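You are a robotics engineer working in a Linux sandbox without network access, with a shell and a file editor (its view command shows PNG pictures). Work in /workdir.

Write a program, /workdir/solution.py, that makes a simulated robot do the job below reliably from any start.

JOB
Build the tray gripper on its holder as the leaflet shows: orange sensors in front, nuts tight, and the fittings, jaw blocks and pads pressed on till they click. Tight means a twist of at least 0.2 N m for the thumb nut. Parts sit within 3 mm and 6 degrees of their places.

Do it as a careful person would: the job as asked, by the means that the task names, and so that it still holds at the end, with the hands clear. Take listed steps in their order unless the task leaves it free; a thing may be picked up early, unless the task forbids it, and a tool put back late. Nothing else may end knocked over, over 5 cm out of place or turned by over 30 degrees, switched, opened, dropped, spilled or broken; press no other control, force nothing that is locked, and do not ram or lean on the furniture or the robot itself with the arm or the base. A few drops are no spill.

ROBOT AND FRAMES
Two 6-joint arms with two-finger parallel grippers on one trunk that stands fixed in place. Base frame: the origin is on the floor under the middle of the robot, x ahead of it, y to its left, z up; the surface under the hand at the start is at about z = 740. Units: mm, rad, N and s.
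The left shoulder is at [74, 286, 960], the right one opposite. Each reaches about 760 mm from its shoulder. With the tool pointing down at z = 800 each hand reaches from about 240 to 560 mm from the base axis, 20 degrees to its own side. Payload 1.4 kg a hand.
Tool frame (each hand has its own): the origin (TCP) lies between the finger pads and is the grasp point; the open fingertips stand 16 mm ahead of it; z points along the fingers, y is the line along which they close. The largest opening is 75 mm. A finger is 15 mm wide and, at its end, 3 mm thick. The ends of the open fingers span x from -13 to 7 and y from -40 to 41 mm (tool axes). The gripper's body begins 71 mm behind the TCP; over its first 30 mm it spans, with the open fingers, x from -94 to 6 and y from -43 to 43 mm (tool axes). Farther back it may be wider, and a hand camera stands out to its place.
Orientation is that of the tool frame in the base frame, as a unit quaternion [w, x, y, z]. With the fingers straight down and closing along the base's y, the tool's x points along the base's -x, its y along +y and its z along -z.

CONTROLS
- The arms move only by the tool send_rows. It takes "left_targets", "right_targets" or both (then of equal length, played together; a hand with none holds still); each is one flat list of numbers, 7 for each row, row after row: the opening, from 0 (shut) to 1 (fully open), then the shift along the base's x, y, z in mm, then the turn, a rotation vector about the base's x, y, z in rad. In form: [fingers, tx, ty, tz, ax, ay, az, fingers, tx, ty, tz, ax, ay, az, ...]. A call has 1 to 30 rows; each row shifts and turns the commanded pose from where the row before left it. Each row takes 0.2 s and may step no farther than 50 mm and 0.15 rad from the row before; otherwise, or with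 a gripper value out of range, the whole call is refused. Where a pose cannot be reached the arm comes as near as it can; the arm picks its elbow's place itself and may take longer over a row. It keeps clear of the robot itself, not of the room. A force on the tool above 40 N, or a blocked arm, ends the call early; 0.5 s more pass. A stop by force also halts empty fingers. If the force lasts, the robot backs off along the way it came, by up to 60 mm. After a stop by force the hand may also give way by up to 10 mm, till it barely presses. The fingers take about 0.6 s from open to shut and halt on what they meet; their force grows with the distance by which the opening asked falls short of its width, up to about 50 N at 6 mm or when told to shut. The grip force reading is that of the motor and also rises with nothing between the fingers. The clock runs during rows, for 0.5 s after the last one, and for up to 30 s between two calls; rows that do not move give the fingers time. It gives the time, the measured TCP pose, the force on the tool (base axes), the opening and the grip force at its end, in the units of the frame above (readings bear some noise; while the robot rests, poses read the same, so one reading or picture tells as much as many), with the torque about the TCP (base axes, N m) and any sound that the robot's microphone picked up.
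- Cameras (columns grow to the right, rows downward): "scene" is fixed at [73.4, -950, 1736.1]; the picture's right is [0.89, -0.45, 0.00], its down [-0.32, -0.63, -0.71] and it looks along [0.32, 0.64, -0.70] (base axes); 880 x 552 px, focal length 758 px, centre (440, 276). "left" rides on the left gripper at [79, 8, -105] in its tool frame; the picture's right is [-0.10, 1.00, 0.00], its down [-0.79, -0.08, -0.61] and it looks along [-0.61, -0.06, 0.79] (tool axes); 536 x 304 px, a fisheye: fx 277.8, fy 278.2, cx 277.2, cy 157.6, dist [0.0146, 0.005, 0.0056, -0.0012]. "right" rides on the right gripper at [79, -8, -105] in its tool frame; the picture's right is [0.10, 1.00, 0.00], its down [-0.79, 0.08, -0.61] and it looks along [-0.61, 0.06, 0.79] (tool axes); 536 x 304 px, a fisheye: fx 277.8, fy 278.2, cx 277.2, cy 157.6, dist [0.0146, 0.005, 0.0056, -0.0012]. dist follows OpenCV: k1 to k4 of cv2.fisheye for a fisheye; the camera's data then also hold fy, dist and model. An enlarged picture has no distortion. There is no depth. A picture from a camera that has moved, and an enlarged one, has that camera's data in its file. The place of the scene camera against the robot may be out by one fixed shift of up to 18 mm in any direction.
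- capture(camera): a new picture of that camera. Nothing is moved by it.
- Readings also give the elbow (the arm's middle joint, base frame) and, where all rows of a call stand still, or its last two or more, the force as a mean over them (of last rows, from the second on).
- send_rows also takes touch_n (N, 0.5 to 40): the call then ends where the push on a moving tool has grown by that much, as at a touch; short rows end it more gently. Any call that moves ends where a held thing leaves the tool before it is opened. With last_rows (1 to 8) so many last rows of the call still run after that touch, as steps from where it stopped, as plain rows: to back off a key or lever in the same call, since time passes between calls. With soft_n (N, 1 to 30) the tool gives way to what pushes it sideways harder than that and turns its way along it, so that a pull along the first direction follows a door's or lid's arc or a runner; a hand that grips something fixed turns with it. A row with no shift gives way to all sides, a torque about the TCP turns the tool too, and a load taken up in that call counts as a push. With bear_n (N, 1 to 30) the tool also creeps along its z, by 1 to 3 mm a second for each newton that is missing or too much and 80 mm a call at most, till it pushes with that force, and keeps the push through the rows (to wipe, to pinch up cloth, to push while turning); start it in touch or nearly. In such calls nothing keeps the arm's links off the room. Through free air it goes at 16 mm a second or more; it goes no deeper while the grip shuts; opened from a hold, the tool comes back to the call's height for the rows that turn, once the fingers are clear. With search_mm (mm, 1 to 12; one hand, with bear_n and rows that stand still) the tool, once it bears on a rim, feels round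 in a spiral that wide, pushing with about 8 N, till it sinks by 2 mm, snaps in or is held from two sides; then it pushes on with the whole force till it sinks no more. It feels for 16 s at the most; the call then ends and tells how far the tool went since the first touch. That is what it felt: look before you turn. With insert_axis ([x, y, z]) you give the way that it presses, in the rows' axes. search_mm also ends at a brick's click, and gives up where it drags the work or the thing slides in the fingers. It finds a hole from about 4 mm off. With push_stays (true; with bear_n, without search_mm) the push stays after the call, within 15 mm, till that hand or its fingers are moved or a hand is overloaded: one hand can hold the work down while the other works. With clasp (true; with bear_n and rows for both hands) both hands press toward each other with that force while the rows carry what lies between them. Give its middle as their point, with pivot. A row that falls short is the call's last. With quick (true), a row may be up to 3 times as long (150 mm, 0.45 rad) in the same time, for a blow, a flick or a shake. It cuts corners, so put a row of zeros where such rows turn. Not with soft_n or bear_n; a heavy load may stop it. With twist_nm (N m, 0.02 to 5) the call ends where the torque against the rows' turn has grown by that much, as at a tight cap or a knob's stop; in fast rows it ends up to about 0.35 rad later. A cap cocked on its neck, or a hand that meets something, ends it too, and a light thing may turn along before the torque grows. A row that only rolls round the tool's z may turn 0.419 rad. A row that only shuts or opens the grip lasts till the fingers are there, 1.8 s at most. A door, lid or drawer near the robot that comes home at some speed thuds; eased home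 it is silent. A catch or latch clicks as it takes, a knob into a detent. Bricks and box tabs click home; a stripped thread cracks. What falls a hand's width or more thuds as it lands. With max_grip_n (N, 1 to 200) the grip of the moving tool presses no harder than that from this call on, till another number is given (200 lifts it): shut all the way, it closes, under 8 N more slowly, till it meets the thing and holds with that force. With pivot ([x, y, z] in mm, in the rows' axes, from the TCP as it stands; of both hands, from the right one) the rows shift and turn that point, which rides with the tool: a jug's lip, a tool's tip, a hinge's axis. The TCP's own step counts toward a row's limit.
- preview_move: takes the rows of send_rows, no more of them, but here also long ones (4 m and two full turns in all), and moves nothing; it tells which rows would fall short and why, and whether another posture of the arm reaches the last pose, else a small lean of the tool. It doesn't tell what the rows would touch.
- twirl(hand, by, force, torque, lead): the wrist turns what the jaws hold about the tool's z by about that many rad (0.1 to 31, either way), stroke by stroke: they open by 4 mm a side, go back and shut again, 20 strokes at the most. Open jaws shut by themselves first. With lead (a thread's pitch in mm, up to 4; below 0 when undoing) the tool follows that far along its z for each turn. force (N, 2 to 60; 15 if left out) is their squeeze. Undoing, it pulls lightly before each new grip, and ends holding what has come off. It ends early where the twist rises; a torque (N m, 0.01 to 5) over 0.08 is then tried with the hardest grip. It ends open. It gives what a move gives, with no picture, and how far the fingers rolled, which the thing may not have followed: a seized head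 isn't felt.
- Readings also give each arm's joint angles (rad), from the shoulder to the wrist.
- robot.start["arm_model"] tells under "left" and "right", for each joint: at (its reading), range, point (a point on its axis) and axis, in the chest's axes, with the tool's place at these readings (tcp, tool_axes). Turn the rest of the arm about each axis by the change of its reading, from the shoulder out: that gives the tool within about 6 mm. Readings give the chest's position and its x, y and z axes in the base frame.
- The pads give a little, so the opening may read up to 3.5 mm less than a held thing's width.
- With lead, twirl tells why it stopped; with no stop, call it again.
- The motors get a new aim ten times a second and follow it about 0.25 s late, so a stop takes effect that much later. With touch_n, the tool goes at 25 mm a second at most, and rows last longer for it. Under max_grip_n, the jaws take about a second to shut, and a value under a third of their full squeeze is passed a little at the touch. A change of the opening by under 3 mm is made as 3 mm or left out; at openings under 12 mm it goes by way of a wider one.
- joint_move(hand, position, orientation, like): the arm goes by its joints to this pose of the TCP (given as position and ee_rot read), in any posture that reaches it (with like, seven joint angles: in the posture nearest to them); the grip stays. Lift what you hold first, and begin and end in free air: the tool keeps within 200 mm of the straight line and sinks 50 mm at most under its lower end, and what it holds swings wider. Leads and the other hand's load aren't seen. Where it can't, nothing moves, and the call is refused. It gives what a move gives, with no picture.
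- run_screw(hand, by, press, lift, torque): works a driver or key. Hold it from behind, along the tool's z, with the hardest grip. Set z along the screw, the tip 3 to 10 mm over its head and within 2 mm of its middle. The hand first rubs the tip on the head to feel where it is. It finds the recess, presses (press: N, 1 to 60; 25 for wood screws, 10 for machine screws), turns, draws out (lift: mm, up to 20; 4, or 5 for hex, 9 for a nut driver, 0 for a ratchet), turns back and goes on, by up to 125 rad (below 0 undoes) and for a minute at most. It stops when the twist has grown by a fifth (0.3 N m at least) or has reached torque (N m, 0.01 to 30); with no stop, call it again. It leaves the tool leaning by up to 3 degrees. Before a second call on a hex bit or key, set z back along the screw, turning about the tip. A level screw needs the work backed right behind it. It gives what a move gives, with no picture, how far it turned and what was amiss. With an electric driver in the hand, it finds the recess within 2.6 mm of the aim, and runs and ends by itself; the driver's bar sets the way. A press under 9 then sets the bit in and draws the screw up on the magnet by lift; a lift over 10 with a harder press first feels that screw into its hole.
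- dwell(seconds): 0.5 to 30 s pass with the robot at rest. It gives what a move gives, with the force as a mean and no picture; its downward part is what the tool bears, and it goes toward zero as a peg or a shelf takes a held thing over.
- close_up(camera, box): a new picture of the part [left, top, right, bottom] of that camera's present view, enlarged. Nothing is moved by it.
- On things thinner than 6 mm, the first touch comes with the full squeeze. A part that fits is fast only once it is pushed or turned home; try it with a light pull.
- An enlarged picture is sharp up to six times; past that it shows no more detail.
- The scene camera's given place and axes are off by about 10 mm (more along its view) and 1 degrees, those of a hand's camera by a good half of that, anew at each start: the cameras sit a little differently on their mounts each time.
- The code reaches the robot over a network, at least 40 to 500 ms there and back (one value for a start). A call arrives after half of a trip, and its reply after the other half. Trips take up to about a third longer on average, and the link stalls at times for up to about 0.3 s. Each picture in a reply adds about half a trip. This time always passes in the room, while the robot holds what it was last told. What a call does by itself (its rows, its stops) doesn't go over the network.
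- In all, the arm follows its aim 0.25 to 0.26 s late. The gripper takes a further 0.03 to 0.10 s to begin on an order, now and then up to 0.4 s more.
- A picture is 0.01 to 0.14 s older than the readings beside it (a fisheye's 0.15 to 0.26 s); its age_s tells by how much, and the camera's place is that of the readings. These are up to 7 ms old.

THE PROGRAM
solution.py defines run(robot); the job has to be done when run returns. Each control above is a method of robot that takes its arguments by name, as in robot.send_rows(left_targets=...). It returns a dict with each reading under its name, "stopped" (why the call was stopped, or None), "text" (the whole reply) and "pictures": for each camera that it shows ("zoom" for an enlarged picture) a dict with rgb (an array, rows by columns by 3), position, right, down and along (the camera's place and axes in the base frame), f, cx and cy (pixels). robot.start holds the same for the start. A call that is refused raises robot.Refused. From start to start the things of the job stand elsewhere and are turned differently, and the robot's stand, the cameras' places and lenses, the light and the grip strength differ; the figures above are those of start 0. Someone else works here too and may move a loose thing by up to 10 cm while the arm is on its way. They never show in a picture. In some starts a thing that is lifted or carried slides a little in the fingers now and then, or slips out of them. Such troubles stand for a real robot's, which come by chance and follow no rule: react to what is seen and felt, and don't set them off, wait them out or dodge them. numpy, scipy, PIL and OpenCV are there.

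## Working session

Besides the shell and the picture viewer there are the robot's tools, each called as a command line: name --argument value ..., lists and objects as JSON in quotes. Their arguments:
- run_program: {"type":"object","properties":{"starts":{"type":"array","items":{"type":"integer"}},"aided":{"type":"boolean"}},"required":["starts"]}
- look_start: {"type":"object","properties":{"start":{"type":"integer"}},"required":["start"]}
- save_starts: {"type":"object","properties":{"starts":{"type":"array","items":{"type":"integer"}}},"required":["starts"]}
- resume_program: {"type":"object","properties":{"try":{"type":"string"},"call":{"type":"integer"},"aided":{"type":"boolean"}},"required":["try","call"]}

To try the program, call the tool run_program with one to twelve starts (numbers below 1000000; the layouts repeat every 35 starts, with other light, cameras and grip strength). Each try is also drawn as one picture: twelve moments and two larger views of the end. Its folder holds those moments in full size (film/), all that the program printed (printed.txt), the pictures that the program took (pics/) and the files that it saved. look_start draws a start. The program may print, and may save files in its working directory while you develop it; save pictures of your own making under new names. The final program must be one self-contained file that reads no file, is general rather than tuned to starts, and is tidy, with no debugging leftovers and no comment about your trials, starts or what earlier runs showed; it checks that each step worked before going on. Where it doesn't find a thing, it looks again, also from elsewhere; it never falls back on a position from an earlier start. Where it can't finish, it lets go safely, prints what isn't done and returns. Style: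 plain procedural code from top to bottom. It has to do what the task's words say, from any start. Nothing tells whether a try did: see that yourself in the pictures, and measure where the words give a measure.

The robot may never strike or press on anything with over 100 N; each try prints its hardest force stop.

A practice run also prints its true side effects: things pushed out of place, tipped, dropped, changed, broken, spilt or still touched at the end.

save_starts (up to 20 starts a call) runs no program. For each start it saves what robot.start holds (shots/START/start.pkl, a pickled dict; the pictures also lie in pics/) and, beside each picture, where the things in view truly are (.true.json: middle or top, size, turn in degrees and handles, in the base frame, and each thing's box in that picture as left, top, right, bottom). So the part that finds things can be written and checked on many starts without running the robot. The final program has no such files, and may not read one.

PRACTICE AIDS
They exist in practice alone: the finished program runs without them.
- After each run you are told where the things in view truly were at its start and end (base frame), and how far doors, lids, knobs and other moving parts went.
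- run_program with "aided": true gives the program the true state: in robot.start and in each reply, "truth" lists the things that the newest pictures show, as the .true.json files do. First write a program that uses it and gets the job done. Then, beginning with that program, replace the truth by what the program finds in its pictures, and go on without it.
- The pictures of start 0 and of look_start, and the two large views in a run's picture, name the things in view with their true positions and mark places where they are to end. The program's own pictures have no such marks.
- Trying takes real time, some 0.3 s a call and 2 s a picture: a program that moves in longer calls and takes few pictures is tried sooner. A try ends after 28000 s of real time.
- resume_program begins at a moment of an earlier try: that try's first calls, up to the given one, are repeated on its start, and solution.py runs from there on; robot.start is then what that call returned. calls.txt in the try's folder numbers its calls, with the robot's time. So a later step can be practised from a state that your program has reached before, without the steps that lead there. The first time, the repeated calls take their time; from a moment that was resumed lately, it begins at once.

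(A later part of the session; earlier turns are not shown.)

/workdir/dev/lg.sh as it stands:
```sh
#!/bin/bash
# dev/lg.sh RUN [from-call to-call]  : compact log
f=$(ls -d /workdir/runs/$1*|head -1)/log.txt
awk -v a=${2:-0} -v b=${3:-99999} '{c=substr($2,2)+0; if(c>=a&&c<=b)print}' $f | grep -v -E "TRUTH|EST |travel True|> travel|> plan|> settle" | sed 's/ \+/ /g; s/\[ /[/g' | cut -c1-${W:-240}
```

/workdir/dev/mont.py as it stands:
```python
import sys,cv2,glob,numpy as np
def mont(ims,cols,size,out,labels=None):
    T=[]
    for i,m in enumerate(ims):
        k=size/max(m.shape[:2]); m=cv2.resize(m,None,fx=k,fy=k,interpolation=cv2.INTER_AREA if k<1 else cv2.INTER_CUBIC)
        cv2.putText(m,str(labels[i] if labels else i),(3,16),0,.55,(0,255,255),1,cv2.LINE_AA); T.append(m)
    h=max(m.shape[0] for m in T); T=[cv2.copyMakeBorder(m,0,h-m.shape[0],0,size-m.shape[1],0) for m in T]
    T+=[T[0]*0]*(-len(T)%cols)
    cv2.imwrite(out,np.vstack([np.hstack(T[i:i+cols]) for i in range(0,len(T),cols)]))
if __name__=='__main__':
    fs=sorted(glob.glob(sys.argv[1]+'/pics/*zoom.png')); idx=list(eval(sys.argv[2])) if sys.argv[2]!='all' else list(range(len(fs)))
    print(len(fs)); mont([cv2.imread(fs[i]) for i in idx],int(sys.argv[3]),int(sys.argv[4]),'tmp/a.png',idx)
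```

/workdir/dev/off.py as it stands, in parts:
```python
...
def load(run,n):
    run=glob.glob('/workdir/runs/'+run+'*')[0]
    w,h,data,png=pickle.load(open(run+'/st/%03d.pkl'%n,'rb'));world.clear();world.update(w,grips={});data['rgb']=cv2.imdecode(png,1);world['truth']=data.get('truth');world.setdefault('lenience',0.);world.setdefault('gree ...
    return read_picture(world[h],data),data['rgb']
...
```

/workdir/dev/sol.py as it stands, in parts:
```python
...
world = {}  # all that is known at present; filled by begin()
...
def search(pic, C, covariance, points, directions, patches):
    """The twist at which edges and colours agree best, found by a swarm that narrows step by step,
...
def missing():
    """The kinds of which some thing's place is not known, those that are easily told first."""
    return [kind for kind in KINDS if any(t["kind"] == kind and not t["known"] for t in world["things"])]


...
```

View /workdir/tmp/a.png

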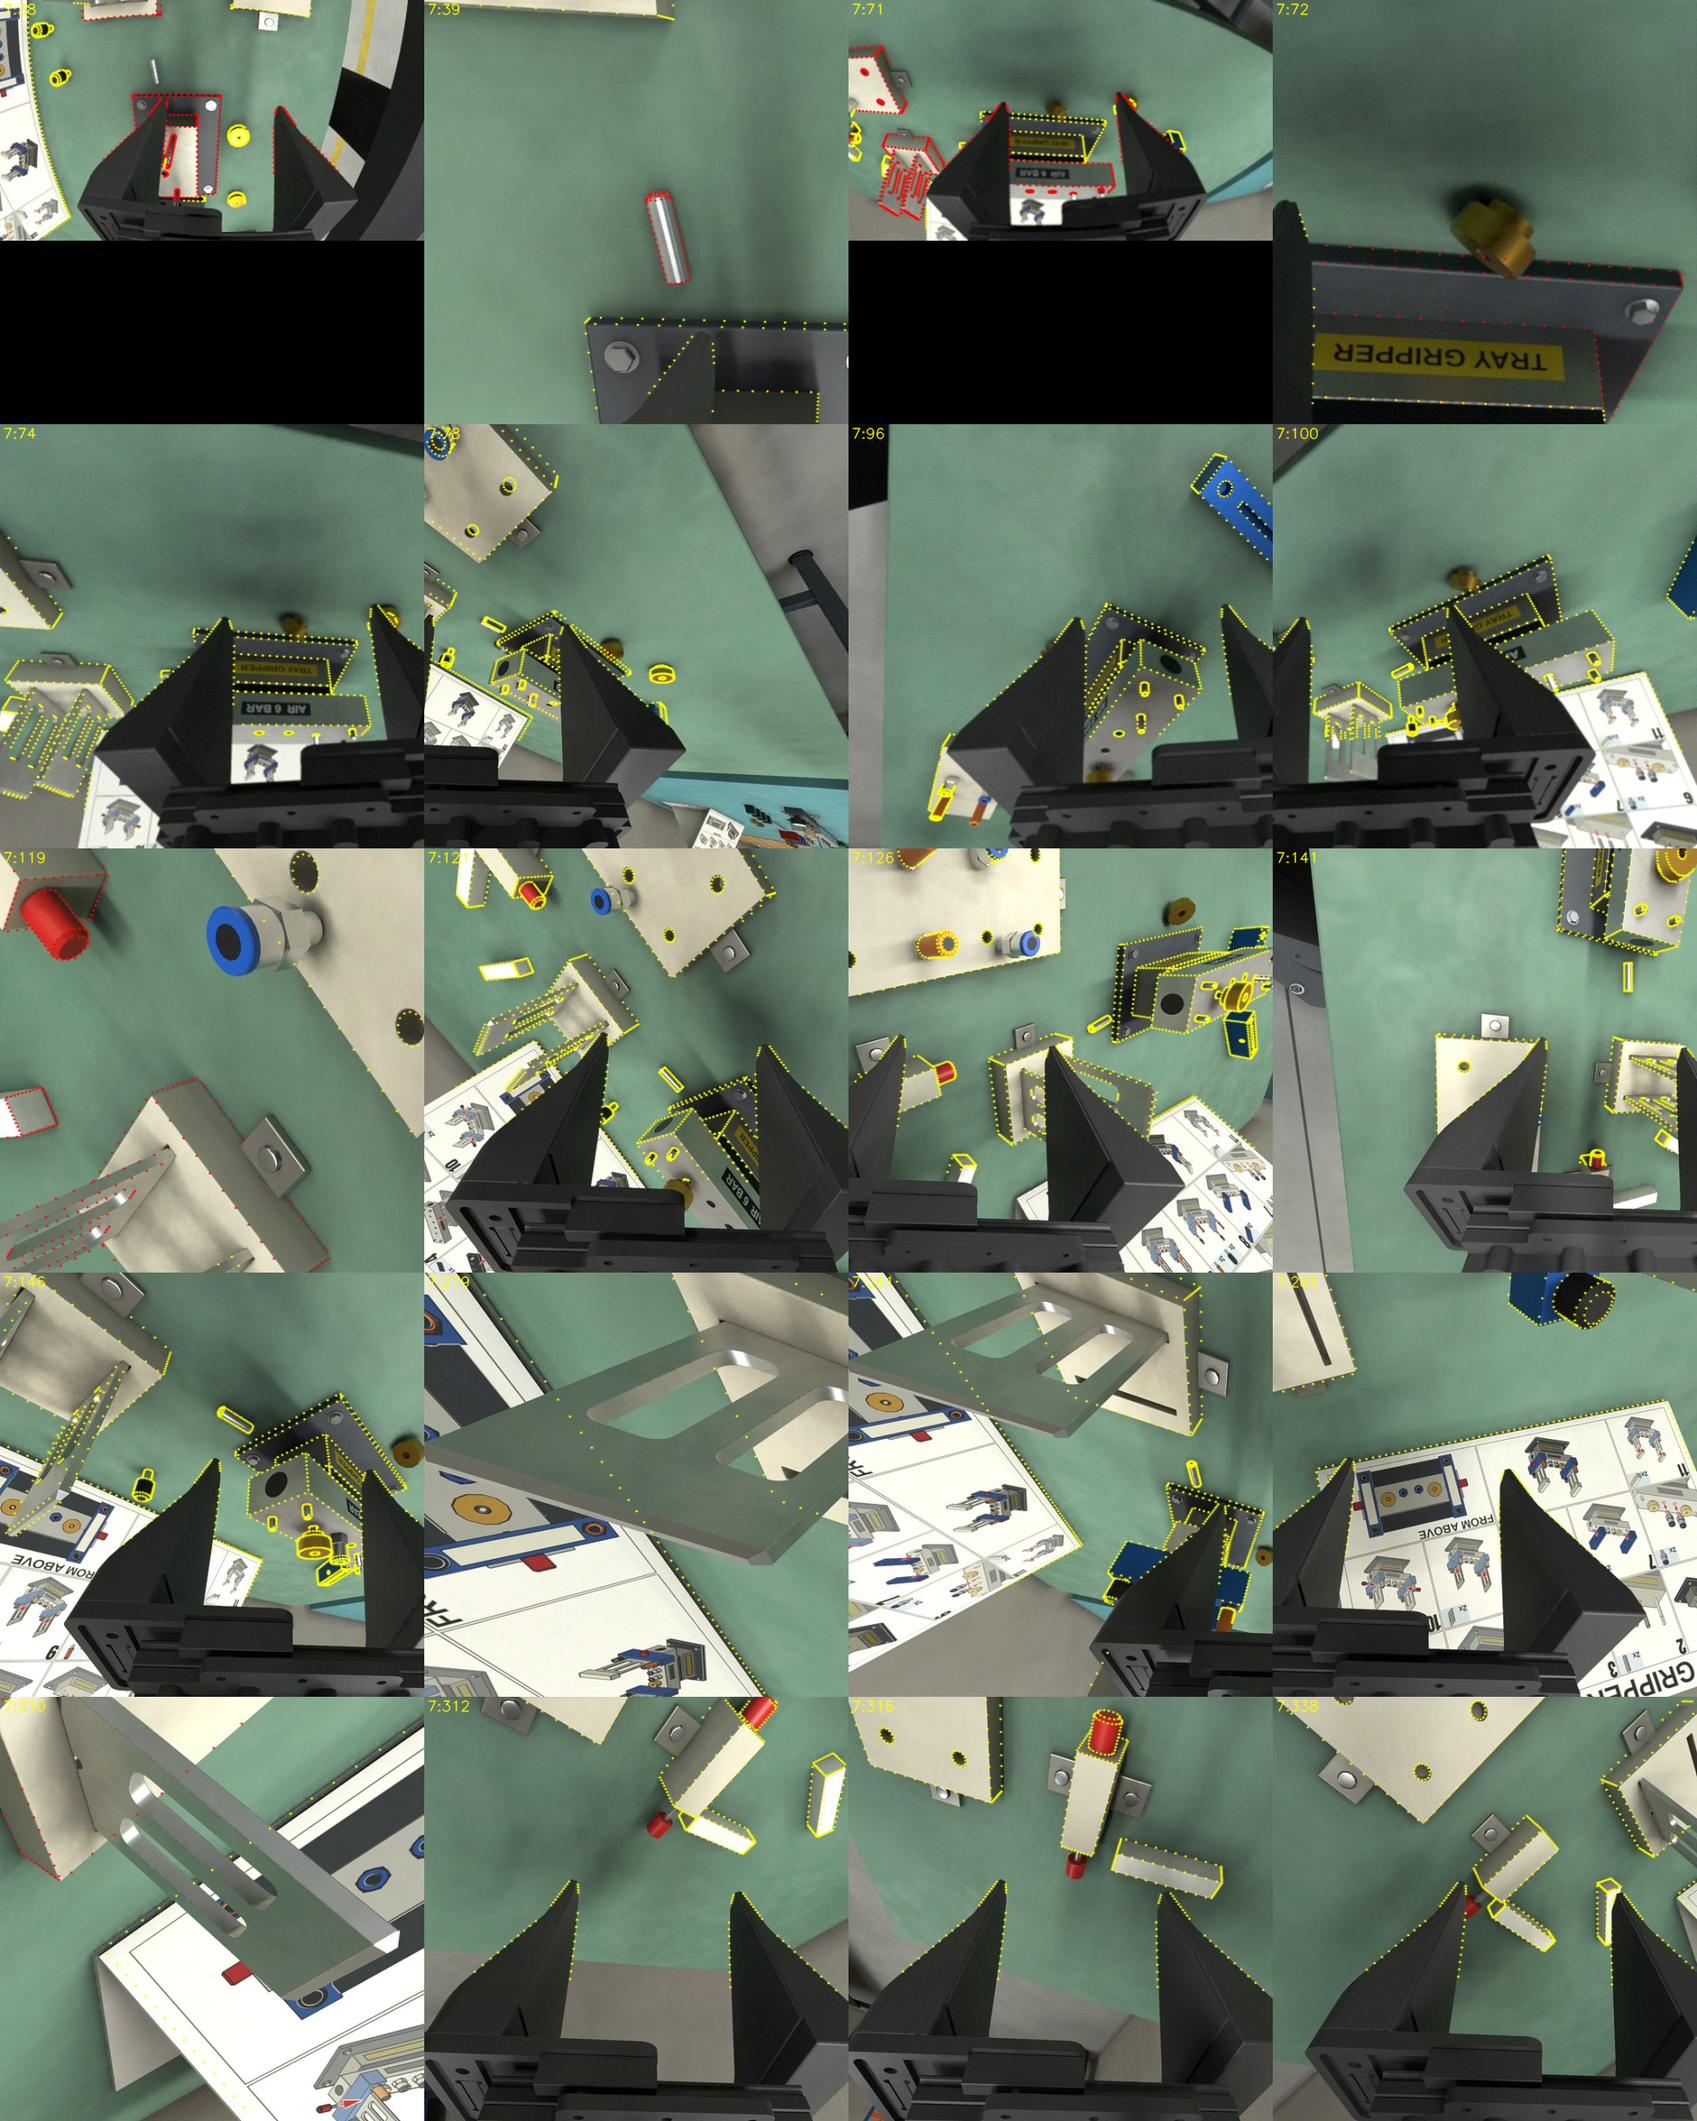

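```bash
cd /workdir && W=220 dev/lg.sh 021_start0 278 284 | cut -c1-230; echo; W=220 dev/lg.sh 021_start0 720 728 | grep -v fit | cut -c1-230; echo; W=220 dev/lg.sh 021_start0 739 746 | grep -v fit | cut -c1-230; echo;  W=220 dev/lg.sh 021_start1 196 203 | grep -v fit | cut -c1-230; grep -h "left the tool" runs/0*/log.txt | cut -c1-250
```

```text
 632.8 c278 send_ r n1 o0 [0. 0. 0.] -> t441.6 [368.1, -158.2, 761.4] F [-0.2, -0.3, 3.3] T [-0.01, 0.01, 0.0] gap 23.2 50.2 
 632.9 c278 WILL DROP after 157 of 211
 635.4 c279 send_ r n3 o0 [-0. -0. 29.9] -> t442.9 [366.6, -158.3, 790.0] F [-0.1, 0.2, -1.8] T [0.01, -0.01, 0.02] gap 23.2 50.9 
 635.4 c279 > check_load right [371.14 -161.46 790.98] right
 637.1 c280 PIC 95 r zoom f996
 637.1 c280 fit nut n62 e0.65 c1.00 s1.7 r3 [0.1 -0.5 0. ] 0.1deg
 637.1 c280 fit nut wide n62 e0.68 c1.00 s0.5 r19 [0.2 -0.7 -0.2] 0.2deg
 637.2 c280 fit nut wide n62 e0.66 c1.00 s0.5 r46 [0.2 -0.7 -0.2] 0.3deg
 637.2 c280 < check_load True 
 637.2 c280 < take True 
 637.2 c280 > install right nut
 637.2 c280 > bring right nut
 643.6 c282 send_ r n11 o0 [62.3 150.7 94.3] -> t447.0 [427.6, -29.5, 889.5] F [-1.4, -0.7, -0.6] T [0.03, 0.05, -0.01] gap 0.0 36.0 DROPPED {'heard': 'thud, thud, thud'}
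 643.6 c282 TEXT heard: thud, thud, thud
 643.6 c282 > forget nut
 643.6 c282 < forget None 
 643.6 c282 < travel False 
 643.6 c282 < bring None 
 643.6 c282 < install False 
 643.7 c282 > go_and_see arr list
 648.1 c283 send_ r n22 o75 [-73.3 -28.7 9.9] -> t452.6 [354.7, -59.2, 898.0] F [1.2, 1.1, 0.4] T [0.04, 0.0, -0.01] gap 74.4 0.1 
 648.1 c283 < go_and_see right 
 649.5 c284 PIC 96 r fish
 649.6 c284 fit holder n77 e0.60 c1.00 s3.6 r2 [-0.9 1.5 -0. ] 0.3deg
 649.6 c284 fit holder wobble n77 e0.64 c1.00 s0.6 r6 [-1. 1.1 0.8] 0.3deg
 649.7 c284 fit head n190 e0.88 c1.00 s1.9 r2 [0.3 1.3 0.1] 0.2deg
 649.7 c284 fit jaw n12 e0.75 c1.00 s1.0 r1 [0.7 0.1 0.6] 0.1deg
 649.7 c284 fit adapter n27 e0.89 c1.00 s0.7 r1 [-0.1 -0.2 0.1] 0.0deg
 649.8 c284 EXTRA

1768.7 c720 send_ r n2 o14 [-0.2 0.4 -0.4] -> t1172.3 [492.1, -245.6, 839.2] F [0.6, 0.2, 0.3] T [-0.01, 0.04, 0.01] gap 13.6 0.1 
1770.2 c721 send_ r n1 o0 [0. 0. 0.] -> t1173.4 [492.1, -245.4, 839.3] F [-0.1, -0.1, -0.9] T [0.02, 0.0, 0.02] gap 3.2 49.9 
1770.2 c721 WILL DROP after 148 of 190
1773.0 c722 send_ r n4 o0 [0.2 -0.9 31.9] -> t1175.0 [492.1, -245.9, 869.5] F [0.3, 0.1, -0.4] T [0.01, -0.05, 0.0] gap 3.2 50.5 
1773.0 c722 > check_load right [492.31 -251.04 871.86] right
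1774.6 c723 PIC 242 r zoom f609
1774.8 c723 < check_load True 
1774.8 c723 < take True 
1774.8 c723 > install right plate
1774.8 c723 > bring right plate
1779.6 c725 send_ r n10 o0 [-57.9 120.9 106.1] -> t1178.9 [436.0, -150.1, 975.5] F [-0.6, 0.2, 0.0] T [-0.03, 0.0, 0.03] gap 0.0 39.3 DROPPED 
1780.9 c726 send_ r n4 o0 [-3.8 26.6 1.9] -> t1180.4 [432.9, -123.8, 977.1] F [-0.8, 0.1, -0.6] T [0.01, 0.01, 0.02] gap 0.0 37.7 
1780.9 c726 > check_load right [[421.39 -140.75 854.46]
1782.4 c727 PIC 243 r zoom f609
1782.6 c727 < check_load False 
1782.6 c727 > check_load right [[421.41 -140.73 854.49]
1784.5 c728 PIC 244 l zoom f1066
1784.8 c728 < check_load False 

1808.1 c739 PIC 248 r zoom f788
1810.3 c740 send_ r n6 o14 [13.3 -0.9 -42.4] -> t1202.8 [490.7, -285.2, 841.0] F [1.4, 0.0, 0.1] T [-0.01, 0.02, 0.04] gap 14.0 0.1 
1812.0 c741 PIC 249 r zoom f609
1813.6 c742 send_ r n2 o14 [1. -0.1 -0.7] -> t1204.6 [491.6, -285.6, 841.2] F [-1.3, 0.8, 0.5] T [-0.01, 0.0, 0.0] gap 14.0 0.1 
1814.6 c743 send_ r n2 o14 [0.4 0.4 -1.2] -> t1205.7 [492.4, -285.3, 840.6] F [-0.3, 0.4, -0.6] T [-0.03, 0.03, 0.01] gap 14.0 0.0 
1815.8 c744 send_ r n1 o0 [0. 0. 0.] -> t1207.0 [492.6, -285.8, 840.1] F [-1.4, 0.7, 0.0] T [-0.04, 0.0, -0.01] gap 3.2 49.5 
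1818.6 c745 send_ r n4 o0 [0.2 1. 31.9] -> t1208.6 [492.4, -284.1, 870.0] F [0.2, -0.1, -1.8] T [0.02, -0.07, -0.01] gap 3.2 50.3 
1818.6 c745 > check_load right [492.31 -291.19 871.88] right
1820.4 c746 PIC 250 r zoom f609
1820.7 c746 < check_load True 
1820.7 c746 < take True 
1820.7 c746 > install right plate
1820.7 c746 > bring right plate

 491.1 c196 PIC 75 l zoom f379
 492.5 c197 send_ l n2 o62 [0.5 -3. -1.9] -> t363.2 [415.9, 331.7, 760.7] F [-0.9, 0.2, 0.2] T [-0.04, 0.0, 0.01] gap 61.6 0.1 
 493.9 c198 send_ l n2 o62 [-0.4 -0.5 0.6] -> t364.5 [415.0, 331.0, 760.1] F [0.2, 0.2, -1.9] T [0.03, -0.03, -0.01] gap 61.6 0.1 
 496.1 c199 send_ l n1 o0 [0. 0. 0.] -> t366.3 [415.4, 330.8, 760.4] F [-1.1, 0.2, 0.2] T [-0.26, 0.06, -0.05] gap 51.8 51.2 
 498.4 c200 send_ l n3 o0 [-0.1 -0. 29.9] -> t367.8 [419.0, 335.0, 785.6] F [1.5, 0.7, -5.6] T [-0.01, -0.01, 0.0] gap 51.8 51.8 
 498.4 c200 > check_load left [417.98 337.03 785.69] left
 500.7 c201 PIC 76 l zoom f381
 500.9 c201 < check_load True 
 500.9 c201 < take True 
 500.9 c201 > install left head
 500.9 c201 > bring left head
 504.6 c202 send_ l n12 o0 [61.9 -235.7 97.9] -> t370.7 [424.4, 150.5, 910.7] F [0.5, -0.4, -0.4] T [-0.01, 0.0, -0.02] gap 0.0 37.8 row 6: the held thing left the tool [reset] 
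 504.6 c202 > forget head
 504.6 c202 < forget None 
 504.6 c202 < travel False 
 504.6 c202 < bring None 
 504.6 c202 < install False 
 504.7 c202 > go_and_see arr list
 509.9 c203 send_ l n25 o75 [-10.3 35.8 -55.5] -> t376.9 [414.7, 185.3, 855.4] F [-0.8, -0.3, -0.9] T [-0.02, -0.01, 0.01] gap 74.6 0.1 
 509.9 c203 < go_and_see left 
 177.8 c102    send_ l n3 o0 [ 0.3  0.1 29.8]  -> t129.8 [345.0, 408.6, 783.6] F [-0.3, 0.1, 0.1] T [-0.05, -0.05, -0.05] gap 0.0 29.5 row 3: the held thing left the tool [reset] 
 471.1 c218      send_ l n8 o0 [175.5 -64.2  92.1]  -> t332.4 [389.8, 105.4, 856.1] F [-1.5, 0.6, -0.4] T [0.01, -0.03, 0.01] gap 0.0 45.5 row 5: the held thing left the tool [reset] 
1811.5 c752     send_ r n27 o0 [-331.4  411.7    1.5]  -> t1134.4 [284.9, 82.1, 797.2] F [-0.5, -0.5, -0.3] T [0.02, 0.01, -0.01] gap 0.0 44.4 row 27: the held thing left the tool [reset] 
1062.4 c428      send_ l n20 o0 [ 111.6 -474.3   93.5]  -> t744.9 [445.5, 225.4, 902.0] F [-1.7, -0.3, -1.2] T [-0.02, -0.02, -0.02] gap 0.0 39.0 row 10: the held thing left the tool [reset] {'heard': 'thud'}
 172.7 c87      send_ l n21 o0 [ 108.9 -339.6   97.2]  -> t123.6 [517.2, 335.5, 855.8] F [0.9, 0.3, -0.4] T [-0.02, 0.03, 0.01] gap 0.0 26.6 row 10: the held thing left the tool [reset] 
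 196.5 c100      send_ l n18 o0 [-190.4 -423.4    3.7]  -> t139.7 [420.9, 320.3, 823.7] F [-0.2, -0.1, 0.2] T [-0.02, 0.01, 0.0] gap 0.0 25.7 row 4: the held thing left the tool [reset] 
 217.0 c113      send_ l n17 o0 [  97.3 -236.    94.7]  -> t155.8 [480.5, 270.1, 855.6] F [0.9, -1.0, -0.1] T [0.0, 0.01, 0.02] gap 0.0 27.1 row 5: the held thing left the tool [reset] 
 243.5 c124      send_ l n14 o0 [ 129.  -321.4   97.9]  -> t176.1 [395.7, 401.5, 841.9] F [0.4, 0.4, 0.1] T [0.04, 0.02, -0.02] gap 0.0 40.5 row 4: the held thing left the tool [reset] 
 482.5 c214    send_ l n3 o0 [ 0.  -0.  29.9]  -> t353.5 [327.1, 104.8, 789.7] F [0.3, -1.2, -0.5] T [0.02, -0.05, 0.02] gap 0.0 40.8 row 3: the held thing left the tool [reset] 
 504.6 c202      send_ l n12 o0 [  61.9 -235.7   97.9]  -> t370.7 [424.4, 150.5, 910.7] F [0.5, -0.4, -0.4] T [-0.01, 0.0, -0.02] gap 0.0 37.8 row 6: the held thing left the tool [reset] 
```

```bash
cd /workdir && python3 - <<'E'
import glob,re,collections
for d in sorted(glob.glob('runs/0[012]*')):
    try: L=open(d+'/log.txt').read().split('\n')
    except: continue
    out=[];kind=None;arm=None
    for l in L:
        w=l.split()
        if len(w)>4 and w[2]=='>' and w[3]=='take': kind=w[4];st=0
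        if len(w)>4 and w[2]=='send_' and w[5]=='o0' and kind and st==0 and w[4]=='n1': out.append(kind[:3]+'.'+w[3]);st=1
        if 'left the tool' in l and out: out[-1]+='!!!'
        if 'DROPPED' in l and out: out[-1]+='(d)'
        if len(w)>5 and w[2]=='fit' and w[4]=='wide' and w[3]==kind and st==1:
            m=re.search(r'e(\S+) c\S+ s\S+ r\d+ \[(.*)\] (\S+)deg',l)
            if m and float(m[1])>.7 and (sum(float(x)**2 for x in m[2].split())**.5>3.5 or float(m[3])>4) and '~' not in out[-1]: out[-1]+='~'
    if out: print(d[5:],' '.join(out))
E
```

```text
008_start0 dow.r dow.r ada.l ada.l
009_start0 dow.r dow.r ada.l ada.l hea.l hea.l nut.r
010_start0 ada.l ada.l hea.l hea.l nut.r
012_start0 nut.r
014_start0 nut.r fit.r
015_start0 fit.r fit.r jaw.l jaw.l buf.r buf.l sen.r
017_start1 ada.l hea.l jaw.l jaw.l jaw.l sen.r sen.l pla.r pla.l pin.r pin.l pin.l pin.l pad.r
019_start2 dow.r dow.l ada.r hea.l nut.r nut.l fit.r fit.r jaw.l jaw.l jaw.l buf.r buf.r sen.r sen.r pla.r pla.r pin.r pin.r pad.r pad.r
019_start3 dow.r dow.r ada.l!!! ada.l hea.l nut.r nut.l!!! nut.r fit.r fit.r jaw.l jaw.l jaw.l jaw.l buf.r buf.r sen.r sen.r pla.r pla.r pin.r pin.l pad.r pad.r!!! pad.l
020_start4 dow.r dow.r ada.l hea.r nut.r nut.l fit.r fit.r jaw.l jaw.l jaw.l!!! jaw.l jaw.l jaw.l buf.r buf.r
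020_start5 dow.l dow.l ada.l!!! ada.l!!! ada.l!!! ada.l
020_start6 dow.l dow.r ada.l hea.l!!! hea.l nut.l nut.l!!!
020_start9 dow.r dow.r ada.l hea.l nut.r nut.l fit.r fit.r jaw.l jaw.l jaw.l buf.r buf.l sen.r sen.r pla.r pla.r pin.r pin.r pad.r pad.r
021_start0 dow.r(d) dow.r dow.r(d) dow.r dow.r dow.r~ ada.l(d) ada.l ada.l hea.l(d) hea.l~ hea.r nut.r(d) nut.r nut.r(d) fit.r(d) fit.r fit.l(d) fit.r fit.r jaw.l(d) jaw.l jaw.l(d) jaw.l buf.r(d) buf.r buf.r(d) buf.l buf.l sen.r(d) sen.r sen.r(d) sen.r sen.l pla.r(d) pla.r~ pin.r(d) pin.r~ pin.r(d) pin.r pin.r~ pad.r(d) pad.r
021_start1 dow.l(d) dow.r dow.r(d) dow.l dow.r ada.l(d) ada.l hea.l(d) hea.l!!!
021_start7 dow.r(d) dow.r ada.r(d) ada.r hea.l(d) hea.l hea.l nut.r(d) nut.l fit.r(d) fit.r jaw.l(d) jaw.l jaw.l(d) jaw.l buf.r(d) buf.r buf.r(d) buf.r buf.l sen.r(d) sen.r sen.r(d) sen.l sen.l pla.r(d) pla.r pin.r(d) pin.r pad.r(d) pad.r~
021_start8 dow.r(d) dow.l dow.r(d) dow.l dow.l~ ada.l(d)
```

```bash
cd /workdir
cat dev/ed.py dev/td.py; cd dev; python3 - <<'E'
from off import *
for run,n in (('021_start7',72),('021_start7',119),('021_start7',279),('021_start7',312),('021_start1',78),('021_start0',260)):
    pic,rgb=load(run,n);print(run,n,missing())
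    for t in world['truth'] or []:
        if t['tilt'] not in (0,2,90,92) : print('   ',t)
E
```

```text
def sub(f,a,b):
    f='/workdir/src/'+f if '/' not in f else f
    s=open(f).read();assert s.count(a)==1,(f,s.count(a),a);open(f,'w').write(s.replace(a,b))
def func(f,name,new):
    "replace a top-level function"
    import re
    f='/workdir/src/'+f if '/' not in f else f
    s=open(f).read();m=re.search(r'^def '+name+r'\(.*?(?=^\S|\Z)',s,re.S|re.M);assert m,name
    m=re.search(r'^def '+name+r'\([^\n]*\n(?:(?:[ \t][^\n]*)?\n)*',s,re.M)
    open(f,'w').write(s[:m.start()]+(new.strip('\n')+'\n\n\n' if new.strip() else '')+s[m.end():])
# offline test of planning after a drop: python3 td.py "[surveyed starts]" seed [kinds]
import sys
from tp import *
FALLS={'head':tipped(0,90,-90,180),'adapter':tipped(0),'jaw':rolled(0,90,180),'pad':rolled(0,90,180),'nut':tipped(0,180,180,90),'buffer':tipped(90,75,180),
 'sensor':tipped(92,76),'fitting':tipped(90,75,180),'pin':tipped(90,80,180),'plate':rolled(90),'dowel':tipped(90)}
def fall(t,goal,rnd):
    k=t['kind'];m=middle(t);d=(goal-m)*[1,1,0]
    for _ in range(300):
        rest=FALLS[k][rnd.integers(len(FALLS[k]))]
        p=m+unit(d)*min(rnd.exponential(170)+10,length(d))+rnd.normal(size=3)*25;U=resting(k,about(Z,rnd.uniform(0,6.3))@rest,*p[:2])
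        pts=apply(U,np.vstack([SHAPES[k]['edges'][:,:3],SHAPES[k]['patches'][:,:3]]))
        room=min(distance_to(b,apply(inverse(F),pts)).min() for b,F in bodies([t]))
        if p[0]>pose(things('holder')[0])[0,3]-215 and room>.3: put(t,None,U,np.eye(6)*1e-6);return room
def go(s,seed,kinds):
    layout(s,0);t0=time.time();H=things('holder')[0];out=[];legs=0;rnd=np.random.default_rng(seed*100+s)
    for kind,seat,_ in STEPS:
        step={'kind':kind,'on':H,'seat':seat};goal=seat_of(step);rest=[t for t in things(kind) if not t['done']];t=rest[0]
        if kinds and kind not in kinds: put(t,H,seat,np.eye(6)*1e-6);t['done']=True;continue
        room=fall(t,goal[:3,3],rnd);txt=f" {middle(t)[:2].round()} tilt{np.degrees(np.arccos(np.clip(pose(t)[2,2],-1,1))):.0f} room{room:.0f}";odd=False
        for o in rest[1:]: o['done']=True
        if 'save' in sys.argv: pickle.dump(({k:v for k,v in world.items() if k!='grips'},step),open(f'/tmp/td_{s}_{seed}_{kind}{len(rest)}.pkl','wb'))
        for n in range(5):
            t1=time.time();c=next_leg(step,0)
            if c is None: txt+=' NONE';odd=True;break
            t,p=c;legs+=1;arm=p['arm'];A=pose(t)@p['spin']@p['grip'];B=p['target']@p['grip']
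            txt+=f" {arm['name'][0]}[{p['cost']:.0f} w{p['width']:.0f} {tdesc(A)}>{tdesc(B)}"+(f" sl{p['slack']} sk{p['skew']/DEG:.0f}" if p['slack'] else '')+']';odd|=p['slack']>1 or n>2
            T=p['target']
            if not p['final']:
                tilt=np.degrees(np.arccos(np.clip(T[2,2],-1,1)))
                if 95<tilt<120:
                    c0=apply(T,SHAPES[kind]['middle']);T=resting(kind,frame(turn(unit(np.cross(T[:3,2],Z))*(tilt-90)*DEG))@T,*c0[:2])
            put(t,None,T,np.eye(6)*1e-6)
            if p['final']: break
        for o in rest[1:]: o['done']=False
        put(t,H,seat,np.eye(6)*1e-6);t['done']=True
        if odd or 'all' in sys.argv: out.append(kind+txt)
    print(s,seed,pose(H)[:2,3].round(),f'{time.time()-t0:.0f}s legs {legs}:','\n      '.join(['']+out),flush=True)
if __name__=='__main__':
    for s in eval(sys.argv[1]): go(s,int(sys.argv[2]),[a for a in sys.argv[3:] if a in KINDS])
021_start7 72 ['nut']
021_start7 119 ['fitting']
021_start7 279 ['plate']
    {'name': 'thumb nut', 'centre': [352.0, 11.0, 751.0], 'size': [26.0, 26.0, 15.0], 'yaw': -84.0, 'tilt': 47, 'foot_top_z': [733.0, 768.0]}
021_start7 312 ['pin']
    {'name': 'finger plate', 'centre': [503.0, -239.0, 806.0], 'size': [4.0, 64.0, 110.0], 'yaw': -90.0, 'tilt': 20, 'foot_top_z': [743.0, 868.0]}
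    {'name': 'lock pin', 'centre': [435.0, -391.0, 762.0], 'size': [14.0, 14.0, 41.0], 'yaw': 97.0, 'tilt': 96, 'foot_top_z': [753.0, 772.0]}
021_start1 78 ['head']
    {'name': 'gripper head', 'centre': [429.0, 226.0, 765.0], 'size': [180.0, 52.0, 41.0], 'yaw': -121.0, 'tilt': 11, 'foot_top_z': [740.0, 790.0]}
    {'name': 'dowel pin', 'centre': [495.0, 113.0, 784.0], 'size': [8.0, 8.0, 31.0], 'yaw': -96.0, 'tilt': 179, 'foot_top_z': [768.0, 799.0]}
021_start0 260 ['plate']
    {'name': 'dowel pin', 'centre': [445.0, -37.0, 783.0], 'size': [8.0, 8.0, 31.0], 'yaw': 143.0, 'tilt': 180, 'foot_top_z': [768.0, 799.0]}
```

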